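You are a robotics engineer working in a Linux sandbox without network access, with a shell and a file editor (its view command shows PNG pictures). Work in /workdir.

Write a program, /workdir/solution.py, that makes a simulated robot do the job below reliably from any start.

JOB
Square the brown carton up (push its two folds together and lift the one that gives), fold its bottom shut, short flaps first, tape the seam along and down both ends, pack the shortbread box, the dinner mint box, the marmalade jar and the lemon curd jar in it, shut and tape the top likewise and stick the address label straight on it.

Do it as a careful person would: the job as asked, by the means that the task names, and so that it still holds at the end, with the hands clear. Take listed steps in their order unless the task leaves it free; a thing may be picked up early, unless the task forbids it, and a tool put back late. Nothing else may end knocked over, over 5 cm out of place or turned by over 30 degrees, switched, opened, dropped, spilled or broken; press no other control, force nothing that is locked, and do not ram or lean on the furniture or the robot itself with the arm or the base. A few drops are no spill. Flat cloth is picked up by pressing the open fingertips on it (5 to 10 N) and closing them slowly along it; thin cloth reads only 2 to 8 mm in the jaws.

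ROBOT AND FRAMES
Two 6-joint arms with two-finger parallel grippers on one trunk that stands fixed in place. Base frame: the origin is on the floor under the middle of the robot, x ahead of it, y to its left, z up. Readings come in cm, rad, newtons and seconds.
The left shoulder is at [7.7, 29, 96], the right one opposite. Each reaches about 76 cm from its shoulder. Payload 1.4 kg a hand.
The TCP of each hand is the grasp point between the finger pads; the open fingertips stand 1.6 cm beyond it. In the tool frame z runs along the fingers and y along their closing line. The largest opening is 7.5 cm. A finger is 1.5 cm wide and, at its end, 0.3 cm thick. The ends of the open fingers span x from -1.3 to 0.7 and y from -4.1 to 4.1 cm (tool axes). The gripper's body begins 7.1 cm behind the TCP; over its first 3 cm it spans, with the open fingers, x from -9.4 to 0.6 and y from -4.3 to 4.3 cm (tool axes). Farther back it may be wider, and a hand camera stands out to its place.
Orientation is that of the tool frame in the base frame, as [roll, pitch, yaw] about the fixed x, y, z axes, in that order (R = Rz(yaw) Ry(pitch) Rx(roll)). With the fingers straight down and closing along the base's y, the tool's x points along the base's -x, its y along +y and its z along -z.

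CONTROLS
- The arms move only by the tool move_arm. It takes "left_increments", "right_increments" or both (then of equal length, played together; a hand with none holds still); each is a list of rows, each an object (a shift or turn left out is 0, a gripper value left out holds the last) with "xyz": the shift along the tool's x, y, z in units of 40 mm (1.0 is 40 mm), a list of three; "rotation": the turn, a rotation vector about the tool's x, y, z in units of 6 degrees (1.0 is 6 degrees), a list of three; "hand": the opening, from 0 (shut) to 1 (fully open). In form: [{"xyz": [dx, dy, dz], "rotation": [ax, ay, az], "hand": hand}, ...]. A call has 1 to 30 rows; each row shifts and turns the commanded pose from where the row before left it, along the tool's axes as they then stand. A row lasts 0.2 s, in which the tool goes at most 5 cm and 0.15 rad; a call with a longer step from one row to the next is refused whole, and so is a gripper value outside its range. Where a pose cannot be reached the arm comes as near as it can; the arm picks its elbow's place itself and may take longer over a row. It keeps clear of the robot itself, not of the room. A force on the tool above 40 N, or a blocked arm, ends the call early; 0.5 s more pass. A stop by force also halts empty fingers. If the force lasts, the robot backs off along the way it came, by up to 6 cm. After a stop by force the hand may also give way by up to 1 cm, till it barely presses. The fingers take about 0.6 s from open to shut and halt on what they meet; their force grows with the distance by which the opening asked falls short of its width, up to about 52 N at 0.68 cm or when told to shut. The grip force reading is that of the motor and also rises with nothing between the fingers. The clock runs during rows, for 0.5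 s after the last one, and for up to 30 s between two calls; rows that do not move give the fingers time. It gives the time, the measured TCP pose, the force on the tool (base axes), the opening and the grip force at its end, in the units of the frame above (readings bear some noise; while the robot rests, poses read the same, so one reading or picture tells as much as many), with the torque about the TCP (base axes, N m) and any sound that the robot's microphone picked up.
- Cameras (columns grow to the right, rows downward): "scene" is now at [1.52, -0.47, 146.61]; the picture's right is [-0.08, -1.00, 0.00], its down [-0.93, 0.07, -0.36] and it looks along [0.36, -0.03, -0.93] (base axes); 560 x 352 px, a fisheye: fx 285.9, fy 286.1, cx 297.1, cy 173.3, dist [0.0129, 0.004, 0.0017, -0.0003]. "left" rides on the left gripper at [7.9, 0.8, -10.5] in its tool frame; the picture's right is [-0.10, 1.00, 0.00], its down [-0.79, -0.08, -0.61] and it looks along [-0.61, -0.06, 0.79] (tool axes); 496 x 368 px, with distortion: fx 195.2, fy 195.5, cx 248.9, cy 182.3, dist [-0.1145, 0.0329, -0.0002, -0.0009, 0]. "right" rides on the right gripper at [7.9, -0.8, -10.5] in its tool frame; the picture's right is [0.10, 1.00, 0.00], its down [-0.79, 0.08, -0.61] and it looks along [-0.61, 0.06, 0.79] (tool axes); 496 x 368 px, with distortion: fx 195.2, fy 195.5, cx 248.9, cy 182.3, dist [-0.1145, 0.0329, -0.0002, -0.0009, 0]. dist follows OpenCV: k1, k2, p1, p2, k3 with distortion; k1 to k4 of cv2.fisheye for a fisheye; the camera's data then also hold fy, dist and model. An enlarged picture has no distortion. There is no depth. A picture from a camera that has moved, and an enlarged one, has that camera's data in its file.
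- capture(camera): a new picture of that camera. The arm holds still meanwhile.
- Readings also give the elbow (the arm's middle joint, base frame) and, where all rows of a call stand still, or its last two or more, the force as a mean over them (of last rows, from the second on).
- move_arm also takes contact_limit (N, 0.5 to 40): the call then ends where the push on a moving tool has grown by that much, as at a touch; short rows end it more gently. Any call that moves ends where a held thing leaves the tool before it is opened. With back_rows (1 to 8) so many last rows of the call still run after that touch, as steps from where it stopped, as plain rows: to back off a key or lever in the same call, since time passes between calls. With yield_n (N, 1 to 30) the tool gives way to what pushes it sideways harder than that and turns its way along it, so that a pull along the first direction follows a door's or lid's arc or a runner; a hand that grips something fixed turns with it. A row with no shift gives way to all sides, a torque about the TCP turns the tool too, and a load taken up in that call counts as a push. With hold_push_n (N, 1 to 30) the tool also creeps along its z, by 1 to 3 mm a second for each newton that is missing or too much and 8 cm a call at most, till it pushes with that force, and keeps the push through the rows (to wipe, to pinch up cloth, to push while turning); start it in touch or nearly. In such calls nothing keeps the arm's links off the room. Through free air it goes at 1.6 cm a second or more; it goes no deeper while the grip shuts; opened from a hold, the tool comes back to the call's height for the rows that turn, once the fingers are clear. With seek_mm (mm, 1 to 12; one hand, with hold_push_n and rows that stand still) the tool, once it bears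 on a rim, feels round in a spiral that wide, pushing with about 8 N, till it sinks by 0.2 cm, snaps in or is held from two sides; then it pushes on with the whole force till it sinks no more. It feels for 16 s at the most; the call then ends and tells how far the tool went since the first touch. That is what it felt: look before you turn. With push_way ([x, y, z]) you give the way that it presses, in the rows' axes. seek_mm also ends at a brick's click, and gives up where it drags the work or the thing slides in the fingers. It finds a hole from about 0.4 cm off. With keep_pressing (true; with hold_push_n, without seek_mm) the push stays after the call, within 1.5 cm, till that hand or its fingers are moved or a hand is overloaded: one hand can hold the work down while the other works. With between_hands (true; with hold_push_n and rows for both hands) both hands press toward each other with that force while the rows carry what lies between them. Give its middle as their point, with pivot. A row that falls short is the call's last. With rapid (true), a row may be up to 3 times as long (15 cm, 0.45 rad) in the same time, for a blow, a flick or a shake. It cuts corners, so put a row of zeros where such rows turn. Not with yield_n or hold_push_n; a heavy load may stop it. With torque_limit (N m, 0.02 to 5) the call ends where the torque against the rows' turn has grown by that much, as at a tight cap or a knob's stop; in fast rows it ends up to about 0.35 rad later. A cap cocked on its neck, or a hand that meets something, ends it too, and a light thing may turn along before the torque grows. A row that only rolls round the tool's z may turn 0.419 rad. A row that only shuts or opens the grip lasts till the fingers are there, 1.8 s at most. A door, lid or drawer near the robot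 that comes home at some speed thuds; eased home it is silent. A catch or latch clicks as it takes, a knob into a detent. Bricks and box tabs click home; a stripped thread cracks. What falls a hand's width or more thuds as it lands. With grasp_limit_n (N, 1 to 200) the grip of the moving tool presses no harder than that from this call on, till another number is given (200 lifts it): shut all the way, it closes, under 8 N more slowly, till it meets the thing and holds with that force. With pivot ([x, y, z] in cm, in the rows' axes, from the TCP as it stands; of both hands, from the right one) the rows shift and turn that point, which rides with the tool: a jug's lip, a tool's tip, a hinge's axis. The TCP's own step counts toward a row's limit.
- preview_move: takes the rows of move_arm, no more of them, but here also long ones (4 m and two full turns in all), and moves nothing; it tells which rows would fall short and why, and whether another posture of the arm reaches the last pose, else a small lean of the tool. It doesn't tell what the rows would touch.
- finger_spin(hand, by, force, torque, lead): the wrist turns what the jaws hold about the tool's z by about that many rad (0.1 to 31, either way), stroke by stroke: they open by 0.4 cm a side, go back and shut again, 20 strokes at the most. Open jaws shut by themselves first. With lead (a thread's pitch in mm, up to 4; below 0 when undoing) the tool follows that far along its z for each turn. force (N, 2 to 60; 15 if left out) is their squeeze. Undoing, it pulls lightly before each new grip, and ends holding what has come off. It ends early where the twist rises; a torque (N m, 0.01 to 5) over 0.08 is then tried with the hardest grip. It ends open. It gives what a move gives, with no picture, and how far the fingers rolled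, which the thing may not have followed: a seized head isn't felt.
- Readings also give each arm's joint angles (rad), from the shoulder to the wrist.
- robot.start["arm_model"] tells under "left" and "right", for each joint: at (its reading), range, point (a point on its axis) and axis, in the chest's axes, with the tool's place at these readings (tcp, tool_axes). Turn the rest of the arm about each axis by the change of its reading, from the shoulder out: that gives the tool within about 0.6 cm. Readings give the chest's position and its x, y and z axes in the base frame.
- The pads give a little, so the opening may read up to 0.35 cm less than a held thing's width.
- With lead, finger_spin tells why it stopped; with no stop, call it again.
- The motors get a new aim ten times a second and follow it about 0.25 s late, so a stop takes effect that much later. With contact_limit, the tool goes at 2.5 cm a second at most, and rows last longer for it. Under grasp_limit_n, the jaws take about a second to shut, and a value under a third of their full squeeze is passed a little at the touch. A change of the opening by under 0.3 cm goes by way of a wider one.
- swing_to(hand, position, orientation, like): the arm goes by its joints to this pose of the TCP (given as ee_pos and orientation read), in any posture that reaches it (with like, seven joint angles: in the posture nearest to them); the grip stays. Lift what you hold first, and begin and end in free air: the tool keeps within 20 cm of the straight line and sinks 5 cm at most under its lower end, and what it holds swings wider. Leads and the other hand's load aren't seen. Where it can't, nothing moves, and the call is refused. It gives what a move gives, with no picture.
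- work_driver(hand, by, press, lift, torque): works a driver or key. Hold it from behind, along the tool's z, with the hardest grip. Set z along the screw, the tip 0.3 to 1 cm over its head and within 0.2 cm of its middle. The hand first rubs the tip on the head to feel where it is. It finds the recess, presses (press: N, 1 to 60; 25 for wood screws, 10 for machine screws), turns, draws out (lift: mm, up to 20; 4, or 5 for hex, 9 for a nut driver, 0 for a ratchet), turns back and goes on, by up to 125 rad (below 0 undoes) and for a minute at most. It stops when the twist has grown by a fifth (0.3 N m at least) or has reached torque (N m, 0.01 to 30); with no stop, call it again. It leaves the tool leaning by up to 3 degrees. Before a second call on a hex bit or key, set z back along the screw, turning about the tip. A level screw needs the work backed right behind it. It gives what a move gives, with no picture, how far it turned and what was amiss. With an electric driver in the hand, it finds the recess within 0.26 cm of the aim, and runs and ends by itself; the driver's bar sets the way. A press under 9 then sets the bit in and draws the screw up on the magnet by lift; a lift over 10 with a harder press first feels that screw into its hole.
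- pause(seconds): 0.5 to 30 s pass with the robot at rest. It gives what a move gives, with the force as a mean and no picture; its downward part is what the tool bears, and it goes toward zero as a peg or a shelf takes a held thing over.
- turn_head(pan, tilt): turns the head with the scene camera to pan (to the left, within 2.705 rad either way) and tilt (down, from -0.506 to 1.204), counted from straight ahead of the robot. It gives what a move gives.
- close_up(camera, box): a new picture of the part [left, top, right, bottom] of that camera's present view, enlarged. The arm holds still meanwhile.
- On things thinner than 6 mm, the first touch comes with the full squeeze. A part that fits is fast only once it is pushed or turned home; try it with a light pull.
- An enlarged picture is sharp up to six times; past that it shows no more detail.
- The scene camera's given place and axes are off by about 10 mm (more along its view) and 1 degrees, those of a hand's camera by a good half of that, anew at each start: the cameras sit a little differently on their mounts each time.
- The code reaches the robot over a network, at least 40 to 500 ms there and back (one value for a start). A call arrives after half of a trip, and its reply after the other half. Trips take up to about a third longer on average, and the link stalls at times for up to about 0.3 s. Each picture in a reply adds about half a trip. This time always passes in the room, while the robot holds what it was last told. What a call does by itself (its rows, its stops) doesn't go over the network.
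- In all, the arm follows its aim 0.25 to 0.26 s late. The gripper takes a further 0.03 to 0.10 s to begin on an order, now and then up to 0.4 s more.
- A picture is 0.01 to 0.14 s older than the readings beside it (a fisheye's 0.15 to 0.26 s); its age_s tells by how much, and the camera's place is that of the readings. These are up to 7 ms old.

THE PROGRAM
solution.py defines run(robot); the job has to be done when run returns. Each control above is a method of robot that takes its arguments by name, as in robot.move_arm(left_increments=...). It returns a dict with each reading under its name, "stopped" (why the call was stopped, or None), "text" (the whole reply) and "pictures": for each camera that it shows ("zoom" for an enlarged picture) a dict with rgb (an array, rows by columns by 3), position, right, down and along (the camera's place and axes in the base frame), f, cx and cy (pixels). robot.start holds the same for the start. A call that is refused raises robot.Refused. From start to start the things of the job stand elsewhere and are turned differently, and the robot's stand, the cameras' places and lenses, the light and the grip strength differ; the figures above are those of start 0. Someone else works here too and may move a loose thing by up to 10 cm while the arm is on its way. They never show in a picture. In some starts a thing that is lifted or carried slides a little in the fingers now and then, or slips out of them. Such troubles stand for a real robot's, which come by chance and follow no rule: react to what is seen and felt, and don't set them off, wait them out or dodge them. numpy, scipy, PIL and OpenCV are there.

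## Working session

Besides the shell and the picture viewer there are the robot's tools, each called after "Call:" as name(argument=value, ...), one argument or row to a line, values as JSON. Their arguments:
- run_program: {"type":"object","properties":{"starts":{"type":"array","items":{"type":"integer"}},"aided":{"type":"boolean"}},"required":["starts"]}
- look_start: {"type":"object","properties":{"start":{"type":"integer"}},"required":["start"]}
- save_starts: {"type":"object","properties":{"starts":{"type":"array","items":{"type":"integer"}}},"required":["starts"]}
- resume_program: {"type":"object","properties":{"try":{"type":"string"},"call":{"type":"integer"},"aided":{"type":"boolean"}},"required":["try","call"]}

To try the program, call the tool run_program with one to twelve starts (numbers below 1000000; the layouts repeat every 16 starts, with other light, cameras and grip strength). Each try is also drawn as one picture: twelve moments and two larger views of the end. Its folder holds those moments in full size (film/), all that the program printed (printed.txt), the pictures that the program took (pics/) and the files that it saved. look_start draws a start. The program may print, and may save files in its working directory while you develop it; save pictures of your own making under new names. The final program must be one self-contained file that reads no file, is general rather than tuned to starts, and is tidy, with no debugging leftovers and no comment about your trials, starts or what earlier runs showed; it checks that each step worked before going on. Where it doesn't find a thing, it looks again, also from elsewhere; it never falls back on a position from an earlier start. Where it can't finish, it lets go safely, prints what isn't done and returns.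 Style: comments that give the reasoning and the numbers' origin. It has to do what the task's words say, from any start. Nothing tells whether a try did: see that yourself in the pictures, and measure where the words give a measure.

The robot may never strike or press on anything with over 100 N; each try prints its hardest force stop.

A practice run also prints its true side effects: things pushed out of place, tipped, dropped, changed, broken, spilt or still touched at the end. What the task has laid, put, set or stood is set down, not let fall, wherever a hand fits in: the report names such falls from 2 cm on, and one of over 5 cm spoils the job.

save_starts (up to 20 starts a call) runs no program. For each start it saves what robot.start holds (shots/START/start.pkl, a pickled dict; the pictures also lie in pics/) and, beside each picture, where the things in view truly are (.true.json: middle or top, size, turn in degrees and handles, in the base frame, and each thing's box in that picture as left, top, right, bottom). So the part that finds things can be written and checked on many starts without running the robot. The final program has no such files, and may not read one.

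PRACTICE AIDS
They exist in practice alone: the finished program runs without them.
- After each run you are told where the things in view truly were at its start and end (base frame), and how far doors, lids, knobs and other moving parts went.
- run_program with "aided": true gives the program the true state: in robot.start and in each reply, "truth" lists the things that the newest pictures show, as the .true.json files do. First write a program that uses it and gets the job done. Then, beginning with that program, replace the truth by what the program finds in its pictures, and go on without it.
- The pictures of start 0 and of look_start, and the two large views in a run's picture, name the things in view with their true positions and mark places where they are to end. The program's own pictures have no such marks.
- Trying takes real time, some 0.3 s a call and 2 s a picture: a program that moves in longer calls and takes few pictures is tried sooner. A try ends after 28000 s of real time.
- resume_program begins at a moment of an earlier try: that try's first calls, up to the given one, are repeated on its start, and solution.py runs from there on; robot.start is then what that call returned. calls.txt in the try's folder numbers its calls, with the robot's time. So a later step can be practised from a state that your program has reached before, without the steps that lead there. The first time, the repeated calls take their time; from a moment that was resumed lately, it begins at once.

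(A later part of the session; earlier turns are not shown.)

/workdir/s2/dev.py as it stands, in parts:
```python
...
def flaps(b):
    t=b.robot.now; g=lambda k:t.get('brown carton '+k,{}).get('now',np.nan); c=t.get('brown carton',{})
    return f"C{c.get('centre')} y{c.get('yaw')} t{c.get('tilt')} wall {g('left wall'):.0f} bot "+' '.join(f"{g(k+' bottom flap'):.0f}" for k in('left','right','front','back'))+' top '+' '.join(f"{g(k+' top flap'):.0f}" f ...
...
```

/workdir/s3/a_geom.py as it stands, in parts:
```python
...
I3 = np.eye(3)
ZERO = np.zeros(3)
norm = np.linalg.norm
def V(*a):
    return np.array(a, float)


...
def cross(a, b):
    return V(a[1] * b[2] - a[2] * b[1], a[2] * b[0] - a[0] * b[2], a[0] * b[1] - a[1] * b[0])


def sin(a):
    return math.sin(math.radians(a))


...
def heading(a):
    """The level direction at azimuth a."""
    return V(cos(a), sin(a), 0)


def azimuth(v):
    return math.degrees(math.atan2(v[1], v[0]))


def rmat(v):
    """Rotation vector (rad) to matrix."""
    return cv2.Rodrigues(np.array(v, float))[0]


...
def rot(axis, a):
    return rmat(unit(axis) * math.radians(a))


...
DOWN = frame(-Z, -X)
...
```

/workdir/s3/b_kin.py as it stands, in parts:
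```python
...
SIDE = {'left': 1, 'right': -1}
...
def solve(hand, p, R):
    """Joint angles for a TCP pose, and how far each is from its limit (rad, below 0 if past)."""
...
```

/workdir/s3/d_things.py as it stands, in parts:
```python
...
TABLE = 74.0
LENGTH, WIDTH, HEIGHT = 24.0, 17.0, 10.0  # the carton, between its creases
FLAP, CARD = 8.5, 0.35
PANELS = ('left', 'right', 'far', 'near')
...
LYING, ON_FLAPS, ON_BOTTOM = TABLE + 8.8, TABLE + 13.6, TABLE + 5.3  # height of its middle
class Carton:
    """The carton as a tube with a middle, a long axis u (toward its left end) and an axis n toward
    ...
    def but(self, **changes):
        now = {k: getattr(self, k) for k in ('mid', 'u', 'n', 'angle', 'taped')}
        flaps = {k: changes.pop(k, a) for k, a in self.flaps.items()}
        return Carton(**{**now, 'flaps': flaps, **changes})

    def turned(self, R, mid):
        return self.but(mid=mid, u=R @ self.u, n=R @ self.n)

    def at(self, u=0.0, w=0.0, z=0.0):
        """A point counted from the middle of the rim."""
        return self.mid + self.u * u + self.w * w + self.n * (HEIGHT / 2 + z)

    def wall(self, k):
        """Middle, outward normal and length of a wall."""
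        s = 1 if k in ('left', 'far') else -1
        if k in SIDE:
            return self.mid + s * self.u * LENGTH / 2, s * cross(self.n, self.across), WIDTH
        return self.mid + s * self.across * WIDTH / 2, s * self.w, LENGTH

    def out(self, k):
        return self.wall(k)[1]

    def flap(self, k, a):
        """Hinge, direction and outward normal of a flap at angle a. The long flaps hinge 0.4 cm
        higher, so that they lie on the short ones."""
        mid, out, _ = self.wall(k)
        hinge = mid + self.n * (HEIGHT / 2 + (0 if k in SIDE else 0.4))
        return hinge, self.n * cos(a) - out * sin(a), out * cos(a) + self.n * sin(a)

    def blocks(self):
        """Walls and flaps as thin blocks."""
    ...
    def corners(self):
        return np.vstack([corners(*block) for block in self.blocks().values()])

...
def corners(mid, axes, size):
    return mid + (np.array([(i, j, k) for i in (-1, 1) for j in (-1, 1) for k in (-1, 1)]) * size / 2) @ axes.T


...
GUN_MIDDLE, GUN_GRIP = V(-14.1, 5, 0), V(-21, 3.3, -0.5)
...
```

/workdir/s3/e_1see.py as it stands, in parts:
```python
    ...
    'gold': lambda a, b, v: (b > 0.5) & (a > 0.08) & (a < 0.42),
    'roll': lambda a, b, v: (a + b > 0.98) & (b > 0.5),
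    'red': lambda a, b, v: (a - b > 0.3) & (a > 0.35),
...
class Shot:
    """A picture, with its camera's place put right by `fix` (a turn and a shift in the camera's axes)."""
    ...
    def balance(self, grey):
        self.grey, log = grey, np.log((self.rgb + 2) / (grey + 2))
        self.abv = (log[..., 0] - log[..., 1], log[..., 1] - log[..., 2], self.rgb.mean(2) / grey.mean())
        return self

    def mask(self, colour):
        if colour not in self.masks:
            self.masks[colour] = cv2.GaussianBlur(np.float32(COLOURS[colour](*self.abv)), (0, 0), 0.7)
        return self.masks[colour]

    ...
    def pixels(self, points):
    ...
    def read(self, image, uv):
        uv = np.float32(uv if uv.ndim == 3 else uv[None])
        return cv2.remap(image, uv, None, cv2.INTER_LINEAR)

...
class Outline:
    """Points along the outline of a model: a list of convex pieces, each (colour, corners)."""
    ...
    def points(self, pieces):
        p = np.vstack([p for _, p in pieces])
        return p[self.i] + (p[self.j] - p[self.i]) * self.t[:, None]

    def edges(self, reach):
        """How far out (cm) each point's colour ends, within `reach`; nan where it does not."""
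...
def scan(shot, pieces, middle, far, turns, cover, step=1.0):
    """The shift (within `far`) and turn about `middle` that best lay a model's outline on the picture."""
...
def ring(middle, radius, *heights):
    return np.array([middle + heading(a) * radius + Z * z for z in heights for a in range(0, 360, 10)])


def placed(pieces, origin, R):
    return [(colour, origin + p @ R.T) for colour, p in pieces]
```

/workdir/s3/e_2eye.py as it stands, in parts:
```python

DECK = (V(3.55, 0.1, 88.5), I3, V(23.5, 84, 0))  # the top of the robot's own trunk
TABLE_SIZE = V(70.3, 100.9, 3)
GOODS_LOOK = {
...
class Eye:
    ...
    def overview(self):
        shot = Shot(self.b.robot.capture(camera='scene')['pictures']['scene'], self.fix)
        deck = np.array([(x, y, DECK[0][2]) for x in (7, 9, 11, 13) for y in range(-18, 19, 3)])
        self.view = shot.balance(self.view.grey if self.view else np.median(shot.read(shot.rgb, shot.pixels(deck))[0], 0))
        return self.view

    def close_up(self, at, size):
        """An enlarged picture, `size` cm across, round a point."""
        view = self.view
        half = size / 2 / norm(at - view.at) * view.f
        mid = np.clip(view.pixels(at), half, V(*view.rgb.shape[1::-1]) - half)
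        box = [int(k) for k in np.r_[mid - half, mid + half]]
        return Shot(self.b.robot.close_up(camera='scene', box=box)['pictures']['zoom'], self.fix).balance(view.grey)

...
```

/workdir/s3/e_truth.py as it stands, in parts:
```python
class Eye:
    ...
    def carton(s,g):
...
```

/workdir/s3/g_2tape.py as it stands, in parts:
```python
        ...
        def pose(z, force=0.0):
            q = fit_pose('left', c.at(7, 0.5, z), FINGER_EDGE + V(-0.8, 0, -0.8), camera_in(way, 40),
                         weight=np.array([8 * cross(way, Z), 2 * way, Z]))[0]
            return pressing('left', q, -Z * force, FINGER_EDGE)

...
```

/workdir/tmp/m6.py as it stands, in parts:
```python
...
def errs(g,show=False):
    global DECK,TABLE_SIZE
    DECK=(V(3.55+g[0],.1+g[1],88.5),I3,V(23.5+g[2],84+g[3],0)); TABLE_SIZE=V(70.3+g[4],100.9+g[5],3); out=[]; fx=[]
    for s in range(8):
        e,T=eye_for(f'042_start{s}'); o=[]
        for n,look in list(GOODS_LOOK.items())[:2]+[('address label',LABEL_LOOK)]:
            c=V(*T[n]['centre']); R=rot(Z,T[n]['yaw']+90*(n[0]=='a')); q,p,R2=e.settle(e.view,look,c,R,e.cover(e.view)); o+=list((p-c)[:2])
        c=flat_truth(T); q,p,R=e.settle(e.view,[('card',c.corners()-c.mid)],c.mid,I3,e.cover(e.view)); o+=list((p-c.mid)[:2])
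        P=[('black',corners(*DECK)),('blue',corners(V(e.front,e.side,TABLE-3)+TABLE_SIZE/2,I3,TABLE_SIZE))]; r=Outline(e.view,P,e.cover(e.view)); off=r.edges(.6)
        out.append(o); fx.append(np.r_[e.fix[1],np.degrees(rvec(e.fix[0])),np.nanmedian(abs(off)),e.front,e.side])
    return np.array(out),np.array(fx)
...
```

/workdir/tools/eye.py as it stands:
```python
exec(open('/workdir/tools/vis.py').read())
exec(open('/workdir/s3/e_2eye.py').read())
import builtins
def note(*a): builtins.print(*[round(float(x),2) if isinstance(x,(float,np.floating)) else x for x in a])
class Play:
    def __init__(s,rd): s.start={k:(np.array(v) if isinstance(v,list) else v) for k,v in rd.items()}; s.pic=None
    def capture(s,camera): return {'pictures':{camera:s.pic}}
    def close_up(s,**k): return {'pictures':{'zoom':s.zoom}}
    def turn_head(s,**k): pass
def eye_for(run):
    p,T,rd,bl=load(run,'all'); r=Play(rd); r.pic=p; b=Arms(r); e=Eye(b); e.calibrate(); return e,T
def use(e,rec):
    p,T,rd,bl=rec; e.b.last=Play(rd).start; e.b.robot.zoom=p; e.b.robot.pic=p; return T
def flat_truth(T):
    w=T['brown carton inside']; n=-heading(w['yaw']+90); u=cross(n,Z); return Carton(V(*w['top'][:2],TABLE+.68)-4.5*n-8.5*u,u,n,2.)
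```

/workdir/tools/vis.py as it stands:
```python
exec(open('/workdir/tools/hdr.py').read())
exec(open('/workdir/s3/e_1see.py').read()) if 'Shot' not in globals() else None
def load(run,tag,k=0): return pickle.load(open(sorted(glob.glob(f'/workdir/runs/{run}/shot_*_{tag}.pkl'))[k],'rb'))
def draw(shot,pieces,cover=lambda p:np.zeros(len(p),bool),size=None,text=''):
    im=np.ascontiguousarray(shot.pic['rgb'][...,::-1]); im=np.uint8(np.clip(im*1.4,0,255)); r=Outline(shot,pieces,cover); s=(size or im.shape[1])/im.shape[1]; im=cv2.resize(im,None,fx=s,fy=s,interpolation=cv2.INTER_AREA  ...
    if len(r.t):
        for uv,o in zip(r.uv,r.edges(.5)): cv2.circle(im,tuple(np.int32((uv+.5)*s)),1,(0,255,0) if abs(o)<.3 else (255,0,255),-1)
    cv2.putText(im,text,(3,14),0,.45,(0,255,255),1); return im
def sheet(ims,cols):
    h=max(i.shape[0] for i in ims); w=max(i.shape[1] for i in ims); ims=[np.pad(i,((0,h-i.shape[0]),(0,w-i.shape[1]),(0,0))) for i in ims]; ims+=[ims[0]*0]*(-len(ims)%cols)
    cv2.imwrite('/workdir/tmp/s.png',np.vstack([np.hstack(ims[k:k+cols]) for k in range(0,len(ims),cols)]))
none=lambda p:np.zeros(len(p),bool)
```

```bash
cd /workdir && python3 - <<'E'
s=open('s3/e_2eye.py').read()
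s=s.replace("DECK = (V(3.55, 0.1, 88.5), I3, V(23.5, 84, 0))","DECK = (V(4.05, 0, 88.5), I3, V(23.2, 83, 0))").replace("V(70.3, 100.9, 3)","V(69.5, 99.8, 3)")
s+='''
    def fit_carton(self, shot, c, far, turns):
        """Fit the carton near a guess: how well, and the carton."""
        cover = self.cover(shot, 'box')

        def varied(c, v):
            angle, mid = 90.0 if c.taped else abs(c.angle + v[3]), c.mid + V(v[0], v[1], v[4])
            if abs(c.n[2]) < 0.5:
                mid[2] = TABLE + CARD + WIDTH / 2 * sin(angle) + v[4]
            return c.turned(rot(Z, v[2]), mid).but(angle=angle, **dict(zip(PANELS, v[5:] + [c.flaps[k] for k in PANELS])))

        def pieces(c):
            return [('card', corners(*block)) for block in c.blocks().values()]

        c = varied(c, np.zeros(9))
        shift, turn = scan(shot, pieces(c), c.mid, far, turns, cover, 1.0 if far < 5 else 1.5)
        c, loose = c.turned(rot(Z, turn), c.mid + shift), 1.0 if c.angle > 10 else 0.05
        spread = np.r_[3, 3, 10, 15 * loose, 0.15, [8 * loose if abs(c.flaps[k] - 90) > 1 else 0.5 for k in PANELS]]
        v, support, length = fit(shot, lambda v: pieces(varied(c, v)), spread, cover, (2.5, 1.8, 1.2, 0.8, 0.5, 0.4))
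        return support * min(1, length / 50), varied(c, v)
'''
open('s3/e_2eye.py','w').write(s)
E
cat >> tools/eye.py <<'E'
def from_blocks(bl):
    L,R,F,N=(bl['box wall '+k] for k in PANELS); n=L[1][:,0]; taped='box floor' in bl
    mid=(L[0]+R[0])/2+n*(0 if taped else FLAP/2); w=-F[1][:,2]; u=cross(n,w); ac=cross(-L[1][:,2],n); a=math.degrees(math.atan2(ac@w,-ac@u)); c=Carton(mid,u,n,a,None,taped)
    for k in PANELS: al=bl['box flap '+k][1][:,0]; c.flaps[k]=math.degrees(math.atan2(-al@c.out(k),al@n))
    return c
def carton_truth(T,g):
    nm={'left':'brown carton left wall','right':'brown carton right wall','A':'brown carton','B':'brown carton back wall'}
    P={k:V(*T[n]['centre']) for k,n in nm.items() if n in T}
    a=T.get(nm['left'],T.get(nm['right'],{})).get('now',180-T.get(nm['B'],{}).get('now',90))
    def make(v): return g.turned(rot(Z,v[2]),g.mid+V(v[0],v[1],v[3])).but(angle=a if not g.taped else 90.)
    def f(v):
        c=make(v); W=[c.wall(k)[0]+c.out(k)*.17 for k in PANELS]
        return np.concatenate([min((w-p for w in (W[:2] if k in SIDE else W[2:])),key=norm) for k,p in P.items()]+[v*.003])
    r=least_squares(f,np.zeros(4)); c=make(r.x); end='top' if g.taped else 'bottom'; c.flaps=dict(c.flaps)
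    for k in PANELS:
        h=c.flap(k,0)[0]; cand=[t for n,t in T.items() if end+' flap' in n and norm(V(*t['pivot'])-h)<3]
        if cand: c.flaps[k]=cand[0]['now']
    return c,len(P),np.abs(r.fun).max()
EYES={}
def eye_of(s):
    global note
    if s not in EYES:
        n=note; note=lambda *a:None; EYES[s]=eye_for(sorted(glob.glob(f'/workdir/runs/*_start{s}/shot_003_all.pkl'))[-1].split('/')[-2])[0]; note=n
    return EYES[s]
def records(tag,pat='0[45]*'):
    for f in sorted(glob.glob(f'/workdir/runs/{pat}/shot_*_{tag}.pkl')):
        rec=pickle.load(open(f,'rb')); s=int(f.split('_start')[1].split('/')[0].split('_')[0]); e=eye_of(s); use(e,rec); e.room.blocks=dict(rec[3]); yield f.split('runs/')[1].replace('/shot','').replace('_'+tag+'.pkl',''),e,Shot(rec[0],e.fix).balance(e.view.grey),rec[1]
def cpieces(c): return [('card',corners(*b)) for b in c.blocks().values()]
E
cat > tmp/m7.py <<'E'
exec(open('/workdir/tools/eye.py').read())
ims=[]
for name,e,sh,T in records('carton',sys.argv[1]):
    g=from_blocks(e.room.blocks)
    if g.angle<10: g=g.but(angle=88.,mid=V(*g.mid[:2],LYING)-g.u*3.5)
    t,n,res=carton_truth(T,g); t0=time.time(); q,c=e.fit_carton(sh,g,4,(-12,-6,0,6,12)); dt=time.time()-t0
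    err=c.mid-t.mid; bad=norm(err[:2])>.5 or abs(azimuth(c.u)-azimuth(t.u))>1.5 or abs(c.angle-t.angle)>4 or q<.6
    note(name,n,res,'q',q,err,round(azimuth(c.u)-azimuth(t.u),1),round(t.angle),round(c.angle-t.angle),[f'{a:.0f}/{b:.0f}' for a,b in zip(c.flaps.values(),t.flaps.values())],'BAD' if bad else '')
    if bad: ims.append(draw(sh,cpieces(c),e.cover(sh,'box'),380,name))
if ims: sheet(ims[:15],5)
print(dt)
E
python3 tmp/m7.py '05[39]*' | tr -d "',"
```

```text
053_start0_053 4 0.05 q 0.37 [ 0.5  1.7 -0.2] 0.0 92 11 [0/-0 11/-0 0/0 -1/0] BAD
053_start0_059 4 0.03 q 0.8 [ 0.  -0.1 -0.1] 0.3 98 0 [2/-0 -0/-0 2/0 2/0] 
053_start0_064 4 0.03 q 0.76 [-0.1 -0.2 -0.2] -0.2 92 -1 [90/84 90/78 -1/-1 -2/-2] 
053_start0_069 4 0.07 q 0.75 [-0.3 -0.  -0.2] 0.2 92 0 [84/84 79/78 -2/-1 -2/-1] 
053_start0_081 4 0.07 q 0.81 [-0.1 -0.2 -0.2] -0.1 91 -2 [90/88 90/86 45/46 -2/-1] 
053_start0_089 2 0.04 q 0.75 [ 0.1 -0.3 -0.3] 0.5 90 0 [88/87 89/87 46/45 49/45] 
053_start0_110 3 0.03 q 0.82 [-0.1 -0.1 -0.1] -0.6 90 -3 [90/90 90/90 90/87 90/90] 
053_start0_152 2 0.05 q 0.8 [ 0.2 -0.3 -0.2] -0.3 90 0 [90/90 90/90 92/90 90/90] 
053_start2_067 4 0.05 q 0.8 [ 0.  -0.  -0.1] -0.2 92 1 [1/0 1/-0 1/0 4/0] 
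053_start2_073 4 0.06 q 0.66 [ 0.1  2.  -0. ] 0.6 62 13 [-18/-0 -2/0 11/-0 2/0] BAD
053_start2_078 4 0.04 q 0.84 [-0.2 -0.1 -0.1] 0.3 71 -1 [90/33 90/29 -14/-15 -16/-16] 
053_start2_084 4 0.07 q 0.8 [-0.2 -0.   0. ] 0.1 101 -1 [25/25 27/26 -13/-15 -16/-15] 
053_start2_089 4 0.06 q 0.86 [-0.2 -0.2  0.1] -0.3 63 0 [22/25 27/24 -15/-15 -15/-15] 
053_start3_031 4 0.04 q 0.81 [ 0.  -0.  -0.1] 0.0 92 -1 [2/-0 -1/-0 1/0 4/0] 
053_start3_037 4 0.05 q 0.92 [ 0.1  0.1 -0.1] -0.0 76 1 [2/-0 -1/-0 2/0 -1/0] 
053_start3_043 4 0.04 q 0.87 [-0.   0.  -0.1] 0.0 88 1 [90/74 90/78 -1/-2 -3/-2] 
053_start3_048 4 0.05 q 0.89 [-0.1 -0.1 -0.2] 0.4 88 0 [76/74 80/78 -2/-2 -2/-1] 
053_start3_060 3 0.06 q 0.89 [-0.1 -0.2 -0.1] 0.1 88 -1 [87/85 89/89 48/47 -2/-1] 
053_start3_068 2 0.02 q 0.87 [ 0.  -0.2 -0.3] 0.2 89 0 [88/88 89/88 45/44 47/44] 
053_start3_089 3 0.04 q 0.87 [ 0.1 -0.1 -0.2] -0.7 89 -1 [90/90 90/90 90/90 90/86] 
053_start3_131 3 0.03 q 0.85 [ 0.1 -0.2 -0.2] -0.1 89 0 [90/90 90/90 90/90 90/90] 
053_start3_144 4 0.1 q 0.86 [-0.1  0.  -0.1] -0.3 90 0 [3/0 2/1 3/0 2/-0] 
053_start3_151 4 0.06 q 0.75 [-0.1 -0.2  0.1] 0.5 90 0 [0/0 1/1 3/-0 2/0] 
053_start3_165 2 0.04 q 0.62 [-1.  -0.5 -0. ] 0.8 90 0 [-1/1 3/-0 -4/-1 2/1] BAD
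053_start3_178 2 0.04 q 0.63 [-1.3 -0.5  0. ] 0.4 90 0 [-2/1 2/-2 -6/-1 -0/-1] BAD
053_start3_191 2 0.04 q 0.66 [-1.  -0.5  0. ] 0.8 90 0 [-1/1 2/-2 -5/-1 3/-1] BAD
053_start3_214 2 0.02 q 0.64 [-2.1 -0.5  0. ] 0.2 90 0 [-2/1 2/-1 -12/-1 -1/-1] BAD
053_start3_219 4 0.1 q 0.62 [-2.5  0.2 -0.1] -0.0 90 0 [71/64 70/63 -20/-1 15/-1] BAD
059_start3_219 4 0.1 q 0.7 [-2.5  0.3 -0. ] -0.1 90 0 [71/64 71/63 -20/-1 14/-1] BAD
059_start3_224 3 0.05 q 0.92 [-0.1 -0.1 -0.2] 0.3 90 0 [64/64 65/63 -0/-1 -3/-1] 
059_start3_236 3 0.07 q 0.92 [-0.1 -0.1 -0.2] -0.3 90 0 [88/88 88/86 46/46 -2/-1] 
059_start3_244 3 0.07 q 0.93 [-0.1 -0.1 -0.2] -0.4 90 0 [88/88 88/88 46/46 45/43] 
059_start3_254 3 0.1 q 0.83 [-0.1 -0.  -0.2] -0.5 90 0 [90/90 90/90 90/90 90/86] 
059_start3_296 2 0.04 q 0.85 [-0.1 -0.1 -0.1] -0.2 90 0 [90/90 90/90 90/90 89/90] 
0.08520102500915527
```

View /workdir/tmp/s.png

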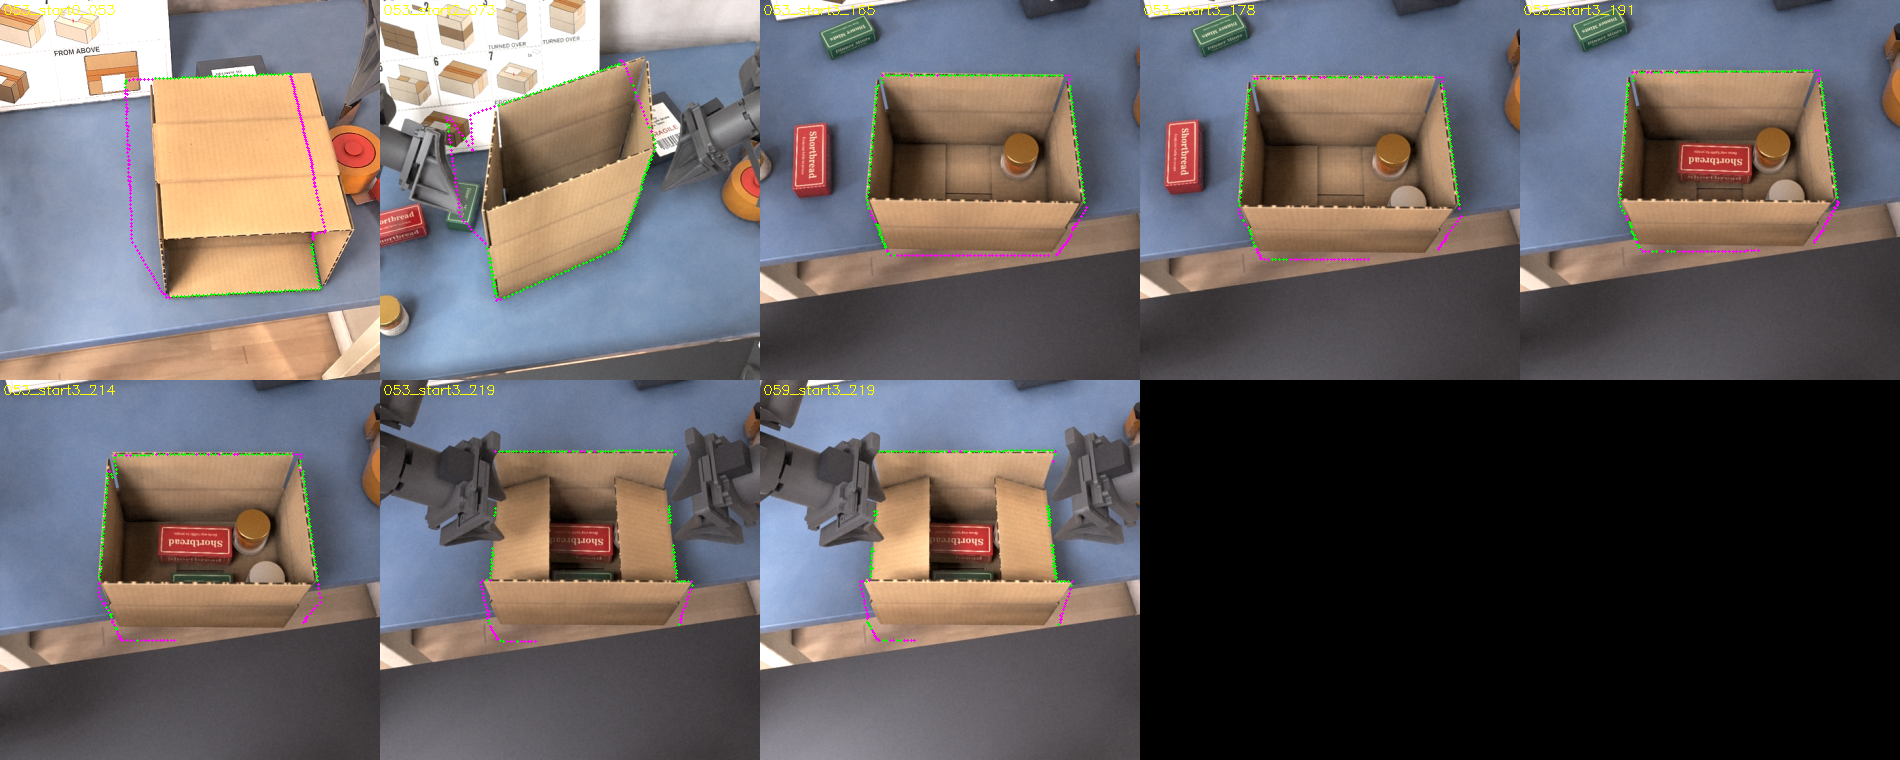

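```bash
cd /workdir && python3 - <<'E'
s=open('s3/e_2eye.py').read()
s=s[:s.index("    def fit_carton(")]
s+='''    def fit_carton(self, shot, c, far, turns):
        """Fit the carton near a guess: how well, and the carton."""
        hides = self.cover(shot, 'box')

        def cover(p):
            # The floor, seen in front of the table, has the colour of card.
            return hides(p) | (shot.at[0] + (p - shot.at)[:, 0] * (TABLE - shot.at[2]) / (p - shot.at)[:, 2] < self.front - 1)

        def varied(c, v):
            angle, mid = 90.0 if c.taped else abs(c.angle + v[3]), c.mid + V(v[0], v[1], v[4])
            if abs(c.n[2]) < 0.5:
                mid[2] = TABLE + CARD + WIDTH / 2 * sin(angle) + v[4]
            return c.turned(rot(Z, v[2]), mid).but(angle=angle, **dict(zip(PANELS, v[5:] + [c.flaps[k] for k in PANELS])))

        def pieces(c):
            return [('card', corners(*block)) for block in c.blocks().values()]

        # A flap that was never folded stands within 3 degrees of its wall.
        c = varied(c.but(**{k: 0.0 for k, a in c.flaps.items() if abs(a) < 12}), np.zeros(9))
        shift, turn = scan(shot, pieces(c), c.mid, far, turns, cover, 1.0 if far < 5 else 1.5)
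        c = c.turned(rot(Z, turn), c.mid + shift)
        spread = np.r_[3, 3, 10, 15 if c.angle > 10 else 1, 0.15, [{0: 3, 90: 0.5}.get(c.flaps[k], 8) for k in PANELS]]
        v, support, length = fit(shot, lambda v: pieces(varied(c, v)), spread, cover, (2.5, 1.8, 1.2, 0.8, 0.5, 0.4))
        return support * min(1, length / 50), varied(c, v)

    def carton(self, guess, angles=(65, 115)):
        """How well the carton is seen near a guess, or else within 14 cm of it, and the carton."""
        def best(shot, c, far, turns):
            shapes = [c] + [c.but(angle=a) for a in angles if not c.taped]
            return max((self.fit_carton(shot, k, far, turns) for k in shapes), key=lambda found: found[0])

        found = best(self.close_up(guess.mid, 58), guess, 4, range(-12, 13, 6))
        if found[0] < 0.7:
            guess = best(self.overview(), guess, 14, range(-42, 43, 7))[1]
            found = max(found, best(self.close_up(guess.mid, 58), guess, 2, [0]), key=lambda found: found[0])
        return found
'''
open('s3/e_2eye.py','w').write(s)
s=open('tmp/m7.py').read()
s=s.replace("q,c=e.fit_carton(sh,g,4,(-12,-6,0,6,12))","e.overview=lambda:sh; q,c=e.carton(g)").replace("    note(name,","    if bad or q<.75: note(name,")
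s=s.replace("ims=[]","ims=[]; E=[]").replace("    if bad: ims","    E.append(np.r_[err,azimuth(c.u)-azimuth(t.u),c.angle-t.angle,q])\n    if bad: ims")+"np.set_printoptions(precision=2); print(len(E),np.mean(E,0),np.std(E,0))\n"
open('tmp/m7.py','w').write(s)
E
python3 tmp/m7.py '0[45]*' | tr -d "',"
```

```text
041_start0_014 3 0.04 q 0.77 [-10.5   2.3   6. ] 0.8 2 47 [0/0 0/-0 1/0 0/0] BAD
043_start0_018 2 0.04 q 0.62 [-14.   -5.1   8. ] -0.4 2 99 [0/-1 0/-0 -0/0 0/1] BAD
046_start6_061 4 0.25 q 0.63 [-0.2 -0.1  0.1] 0.5 89 -1 [91/84 77/76 45/6 -6/-1] 
046_start6_069 3 0.05 q 0.71 [-0.9  0.2 -0.2] 0.1 89 -3 [88/88 86/76 -0/5 26/1] BAD
049_start3_095 3 0.07 q 0.72 [ 0.3  0.  -0.2] -1.1 90 3 [90/88 90/88 90/47 90/54] 
051_start3_057 4 7.9 q 0.37 [-5.1 -0.4  5.4] 9.5 65 27 [11/0 5/0 2/0 0/0] BAD
051_start3_073 4 7.55 q 0.27 [-4.3  2.1  0.4] -0.1 60 31 [-0/-0 -2/0 1/0 0/0] BAD
0.10653352737426758
84 [-0.43 -0.16  0.11  0.11  1.98  0.85] [ 2.    0.66  1.25  1.11 12.65  0.11]
```

```bash
cd /workdir && cat >> tools/eye.py <<'E'
def gun_truth(T,R0):
    t=T.get('red tape gun')
    if t is None or 'handles' not in t: return None
    c=V(*t['centre']); hd=V(*t['handles'][0])-c
    def f(v):
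        R=rmat(v)@R0; e=heading(t['yaw']); hz=np.abs(R[2])@V(30.7,12.5,5.8)
        return np.r_[(R@V(-9.34,-1.7,0)-hd)/.05,(np.degrees(np.arccos(np.clip(R[2,2],-1,1)))-t['tilt'])/.3,cross(e,R[:,0])[2]/(.005*np.hypot(*R[:2,0])+1e-3),(hz-np.diff(t['foot_top_z']))/.1,v*.1]
    r=least_squares(f,np.zeros(3)); R=rmat(r.x)@R0
    return c-R@GUN_MIDDLE,R,np.abs(r.fun).max()
def held_prior(e):
    p,tool=e.b.pose('right'); R=tool@(rot(Y,-12)@rot(Z,180)@DOWN).T; return p-R@GUN_GRIP,R
def joint(items,model,spread,reaches=(1.2,.8,.5,.4,.3)):
    """items: (shot,cover,arg); shared v"""
    v=np.zeros(len(spread))
    for reach in reaches:
        D=[];J=[]
        for sh,cover,arg in items:
            rim=Outline(sh,model(v,arg),cover)
            if len(rim.t)<8: continue
            off=rim.edges(reach); ok=~np.isnan(off); m=lambda v:(np.sum((sh.pixels(rim.points(model(v,arg)))-rim.uv)*rim.normal,1)*rim.scale-off)[ok]
            d=m(v); D.append(d); J.append(np.column_stack([(m(v+k*.01)-d)/.01 for k in np.diag(spread)]))
        d=np.concatenate(D); J=np.vstack(J); st=np.zeros(len(v))
        for w in reach*V(1,.5,.35,.3,.3):
            W=J.T*(10/(1+((d+J@st)/w)**2)); st=-np.linalg.solve(W@J+np.eye(len(v)),W@d+v/spread)
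        v=v+st*spread
    return v,np.median(abs(d))
E
cat > tmp/m8.py <<'E'
exec(open('/workdir/tools/eye.py').read())
np.set_printoptions(precision=2)
import copy
items=[]; lying=[]
for name,e,sh,T in records('R','042*'):
    t=T['red tape gun']; R=rot(Z,t['yaw']); items.append((sh,e.cover(sh,'gun'),(V(*t['centre'])-R@GUN_MIDDLE,R)))
n0=len(items)
for k,(name,e,sh,T) in enumerate(records('gun','05[39]*')):
    G,R0=held_prior(e); t=gun_truth(T,R0)
    if t and t[2]<2 and norm(t[0]-G)<6 and k%3==0: items.append((sh,e.cover(sh,'gun'),t[:2]))
print(n0,len(items))
def rbox(x0,x1,y,hy,hz,r=.5): return np.vstack([corners(V((x0+x1)/2,y,0),I3,V(x1-x0,2*hy,2*hz)-2*r*.6*(1-np.eye(3)[k])) for k in range(3)])
def model(v,a):
    H=V(-10.6+v[0],5.7+v[1],0)
    return placed([('roll',ring(H,5.7+v[2],-2.4+v[3],2.4+v[4])),('red',ring(H,3.8+v[5],2.5+v[6])),('red',rbox(-29.4+v[7],-16.7+v[8],3.3+v[9],1.4+v[10],1.3+v[11])),
      ('roll',np.vstack([ring(ZERO,1.25+v[12],-2.4+v[3],2.4+v[4]),[(-5,3+v[13],z) for z in(-2.4,2.4)]]))][:3+(a[1][2,2]<.7)],*a)
for sub in (items[:n0],items[n0:],items):
    v,m=joint(sub,model,np.ones(14)*.7); print(v,m)
sheet([draw(sh,model(v,a),cv,470) for sh,cv,a in items[:2]+items[n0::3][:10]],4)
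E
python3 tmp/m8.py
```

```text
8 30
[ 0.09  0.04 -0.35 -0.18 -0.05  0.08 -0.23 -0.15  0.15 -0.14 -0.3   0.27  0.    0.  ] 0.03737962943715203
[ 0.24  0.34 -0.68 -0.09  0.36  0.1   0.14  0.06  0.41  0.17 -0.34  0.3  -0.07  1.59] 0.07211670478949858
[-0.1   0.32 -0.41  0.15  0.34  0.08  0.19 -0.09  0.2  -0.11 -0.25  0.2  -0.08  1.55] 0.07204906172507375
```

View /workdir/tmp/s.png

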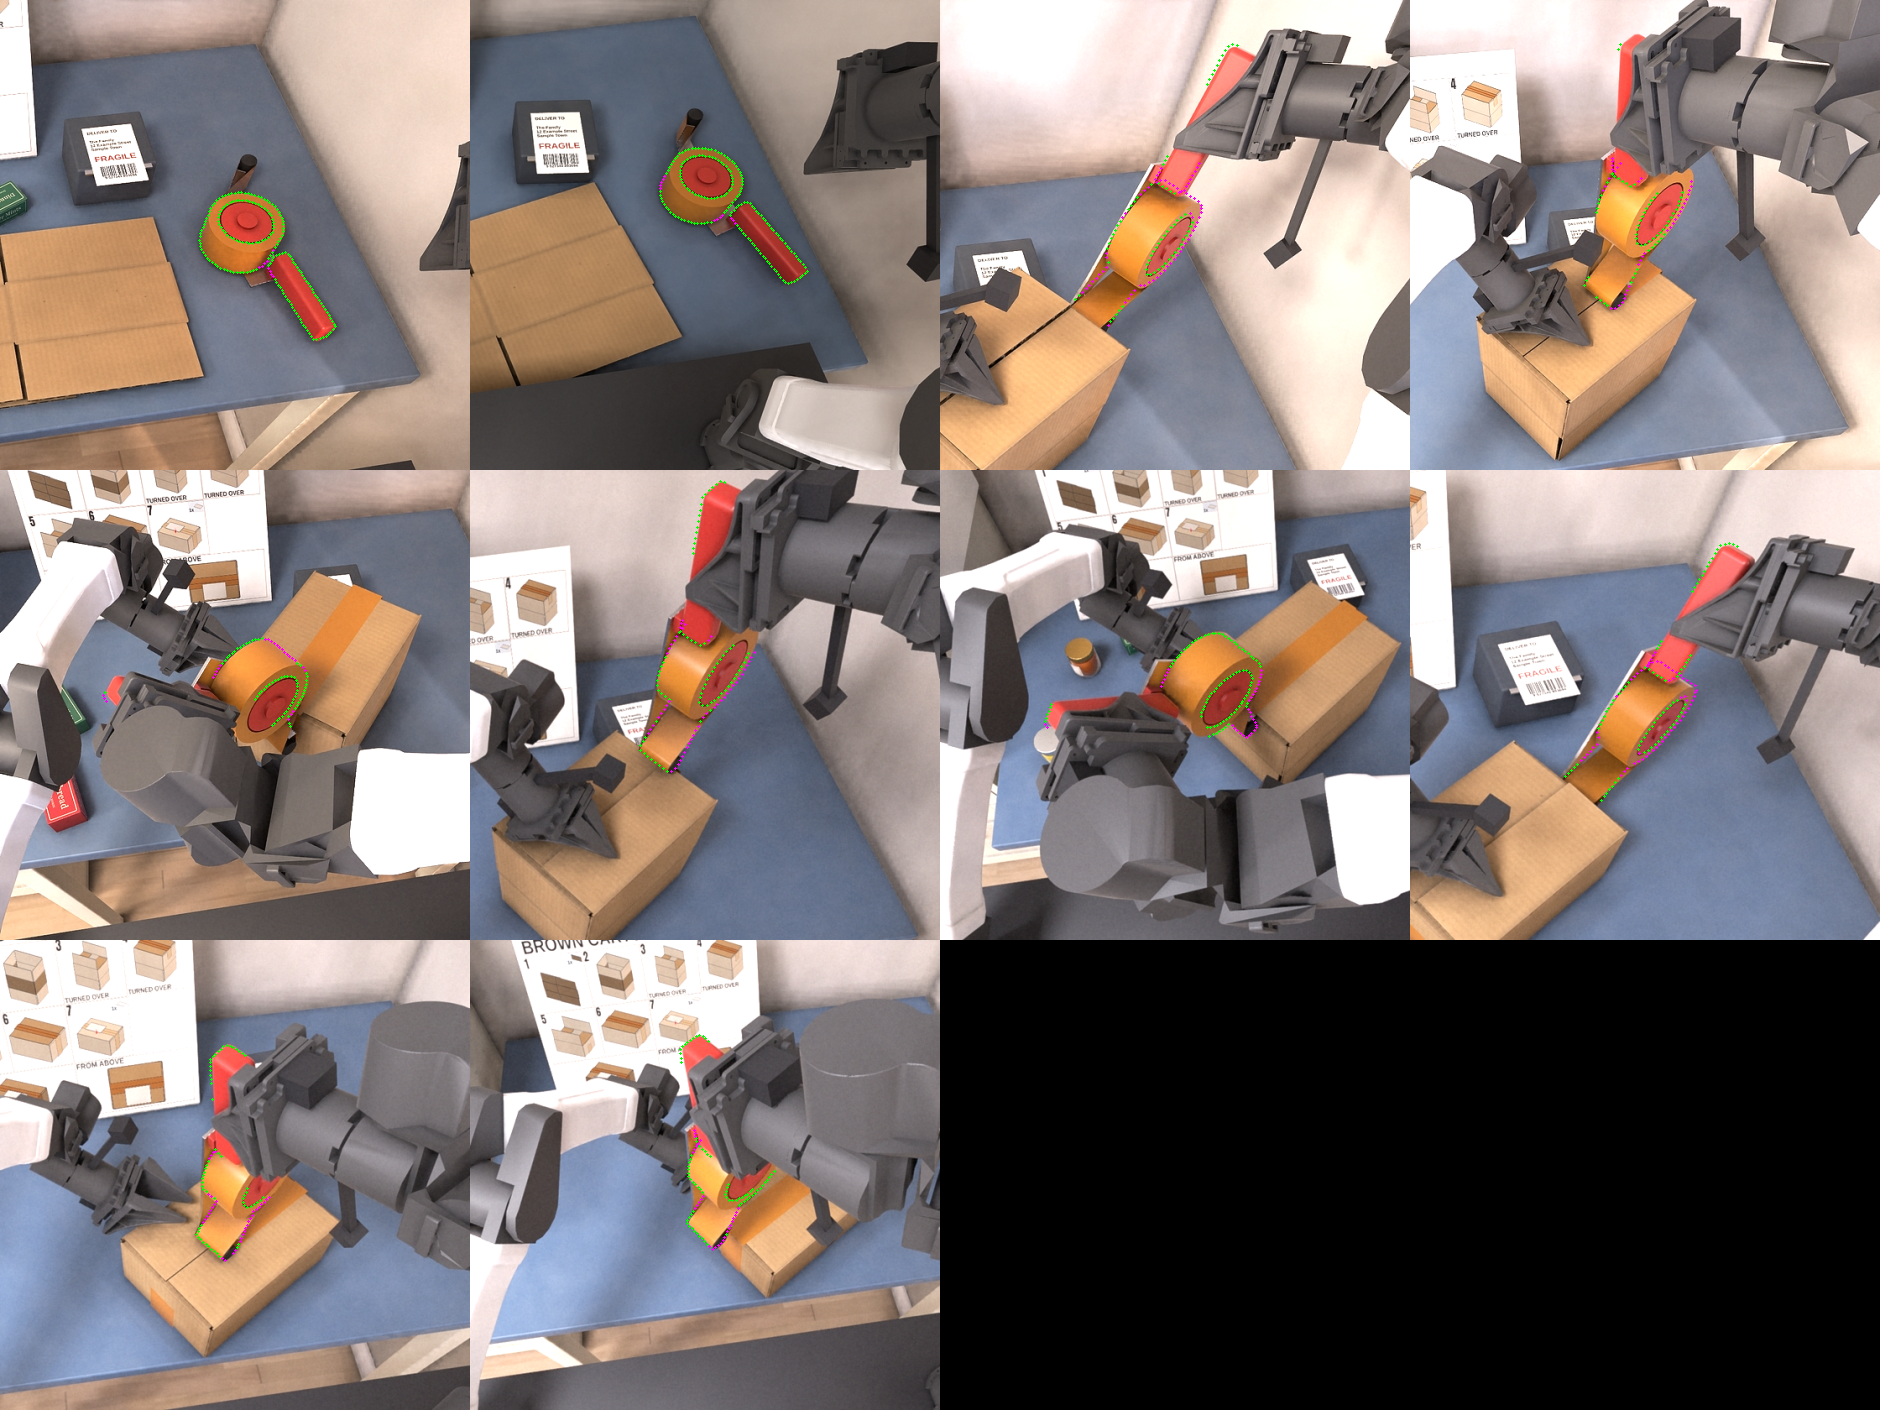

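```bash
cd /workdir && cat > tmp/m9.py <<'E'
exec(open('/workdir/tools/eye.py').read())
ims=[]
R=list(records('gun','05[39]*'))
for k in (4,9,33,51):
    name,e,sh,T=R[k]; a,b,v=sh.abv; c=slice(110,460)
    im=sh.pic['rgb'][...,::-1]; m=cv2.applyColorMap(np.uint8(np.clip(b/1.2,0,1)*255),cv2.COLORMAP_TURBO); m2=np.uint8(np.dstack([sh.mask('card')*.5,sh.mask('roll'),sh.mask('red')])*255)
    ims+=[cv2.resize(x[c,c],(420,420)) for x in (im,m,m2)]; print(name,sh.grey)
sheet([ims[3*i+j] for j in range(3) for i in range(4)],4)
E
python3 tmp/m9.py
```

```text
053_start0_115 [52.4 48.  46.7]
053_start0_123 [52.4 48.  46.7]
053_start3_102 [36.7 35.2 36.6]
059_start3_259 [36.7 35.2 36.6]
```

View /workdir/tmp/s.png

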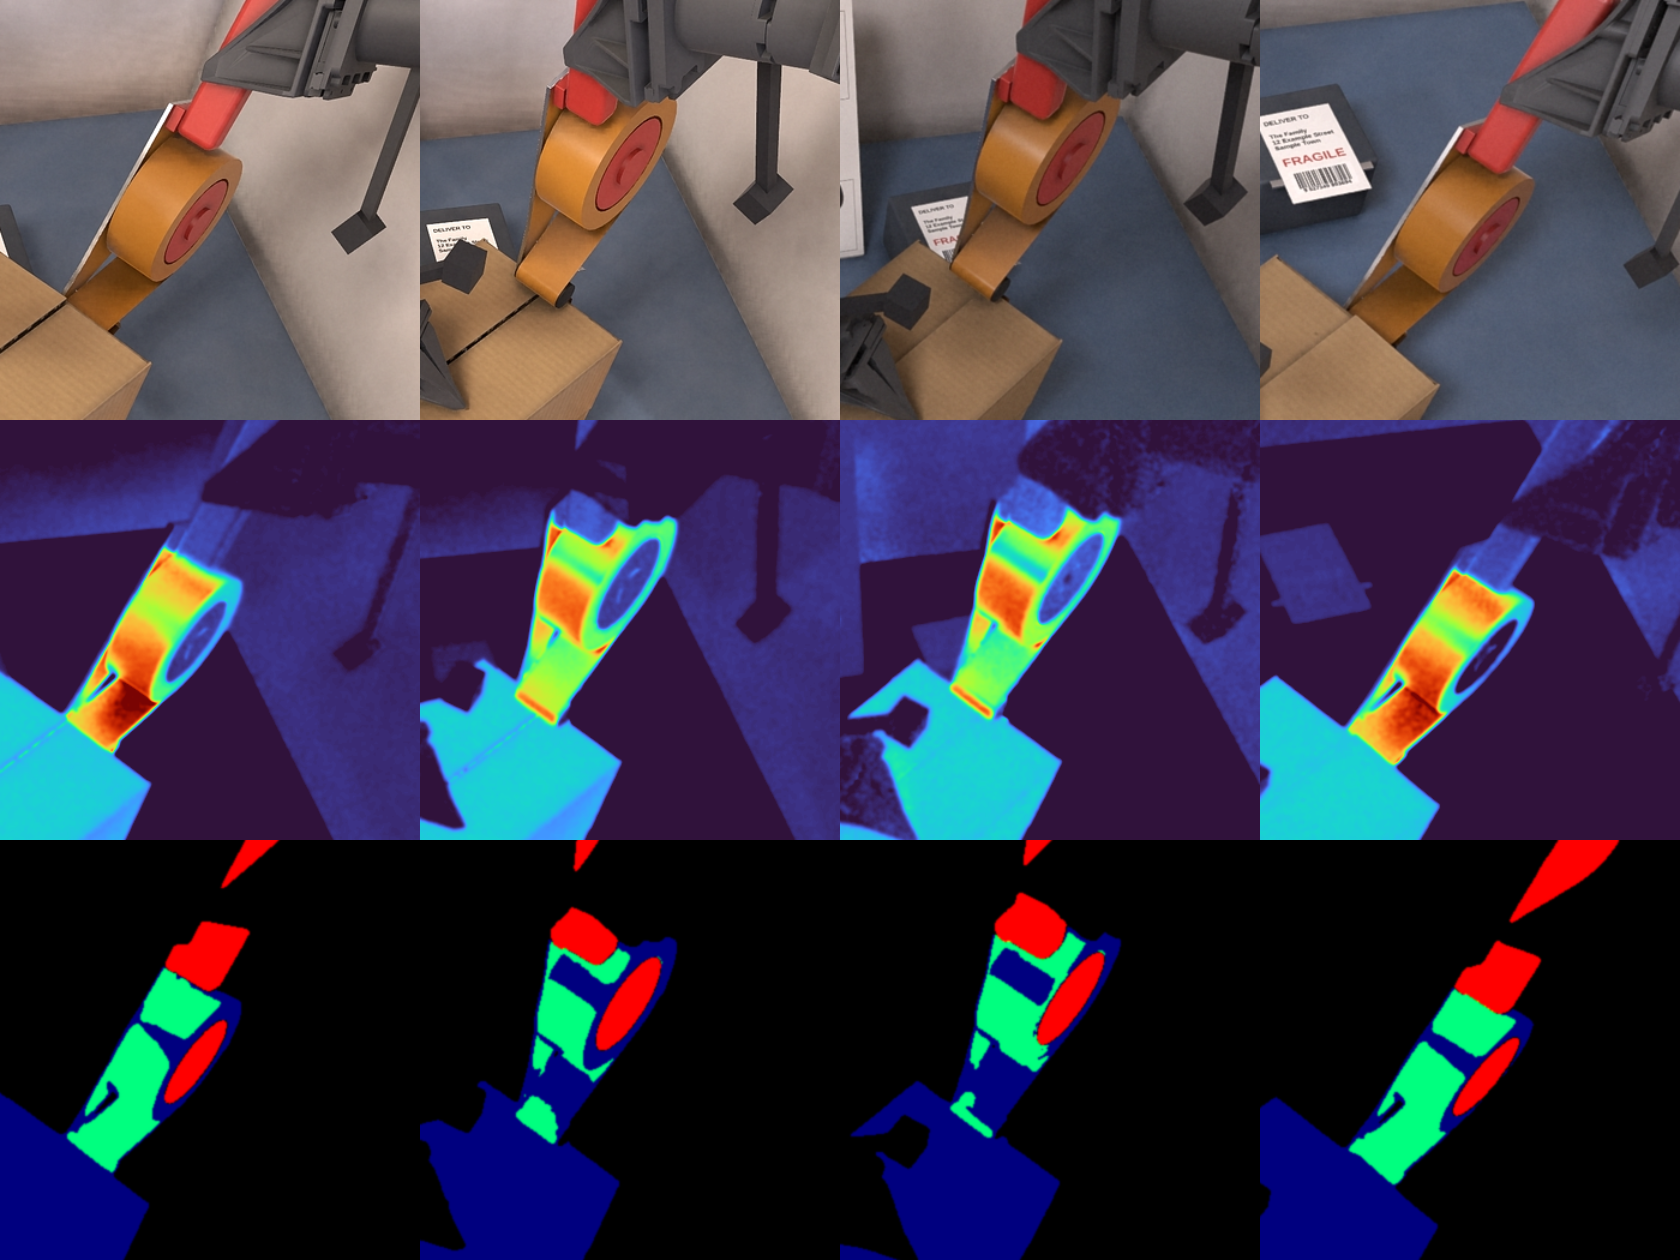

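```bash
cd /workdir && python3 - <<'E'
s=open('s3/e_1see.py').read()
s=s.replace("'roll': lambda a, b, v: (a + b > 0.98) & (b > 0.5),","'roll': lambda a, b, v: (a + b > 0.76) & (b > 0.43),")
open('s3/e_1see.py','w').write(s)
s=open('tmp/m8.py').read()
a=s.index("def model"); b=s.index("for sub in")
s=s[:a]+'''def model(v,a):
    H=V(-10.6+v[0],5.7+v[1],0); roll=ring(H,5.4+v[2],-2.4+v[3],2.4+v[4])
    if a[1][2,2]<.7: roll=np.vstack([roll,ring(ZERO,1.25+v[12],-2.4+v[3],2.4+v[4])])
    return placed([('roll',roll),('red',ring(H,3.8+v[5],2.4+v[6])),('red',rbox(-29.4+v[7],-16.5+v[8],3.3+v[9],1.2+v[10],1.5+v[11]))],*a)
'''+s[b:]+'''
for s in range(8):
    e=eye_of(s); c=flat_truth(load(f'042_start{s}','all')[1]); uv=e.view.pixels(np.array([c.mid+V(x,y,0) for x in range(-6,7) for y in range(-10,11)])); print([round(float(np.median(e.view.read(k,uv))),2) for k in e.view.abv],end='')
'''
open('tmp/m8.py','w').write(s)
E
python3 tmp/m8.py
```

```text
8 30
[ 0.09  0.03 -0.06 -0.22 -0.05  0.08 -0.14 -0.15 -0.05 -0.14 -0.1   0.07  0.    0.  ] 0.03662326922199845
[ 0.16  0.33 -0.08  0.22 -0.07  0.1   0.26  0.06  0.21  0.18 -0.15  0.11 -0.17  0.  ] 0.0750594179438143
[-0.07  0.3  -0.01  0.28  0.13  0.08  0.28 -0.09  0.   -0.12 -0.05 -0.01 -0.17  0.  ] 0.07512088900109166
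[0.21, 0.34, 2.05][0.2, 0.38, 2.11][0.22, 0.35, 1.97][0.22, 0.34, 2.18][0.2, 0.36, 2.22][0.21, 0.35, 1.98][0.22, 0.35, 2.36][0.21, 0.37, 2.02]
```

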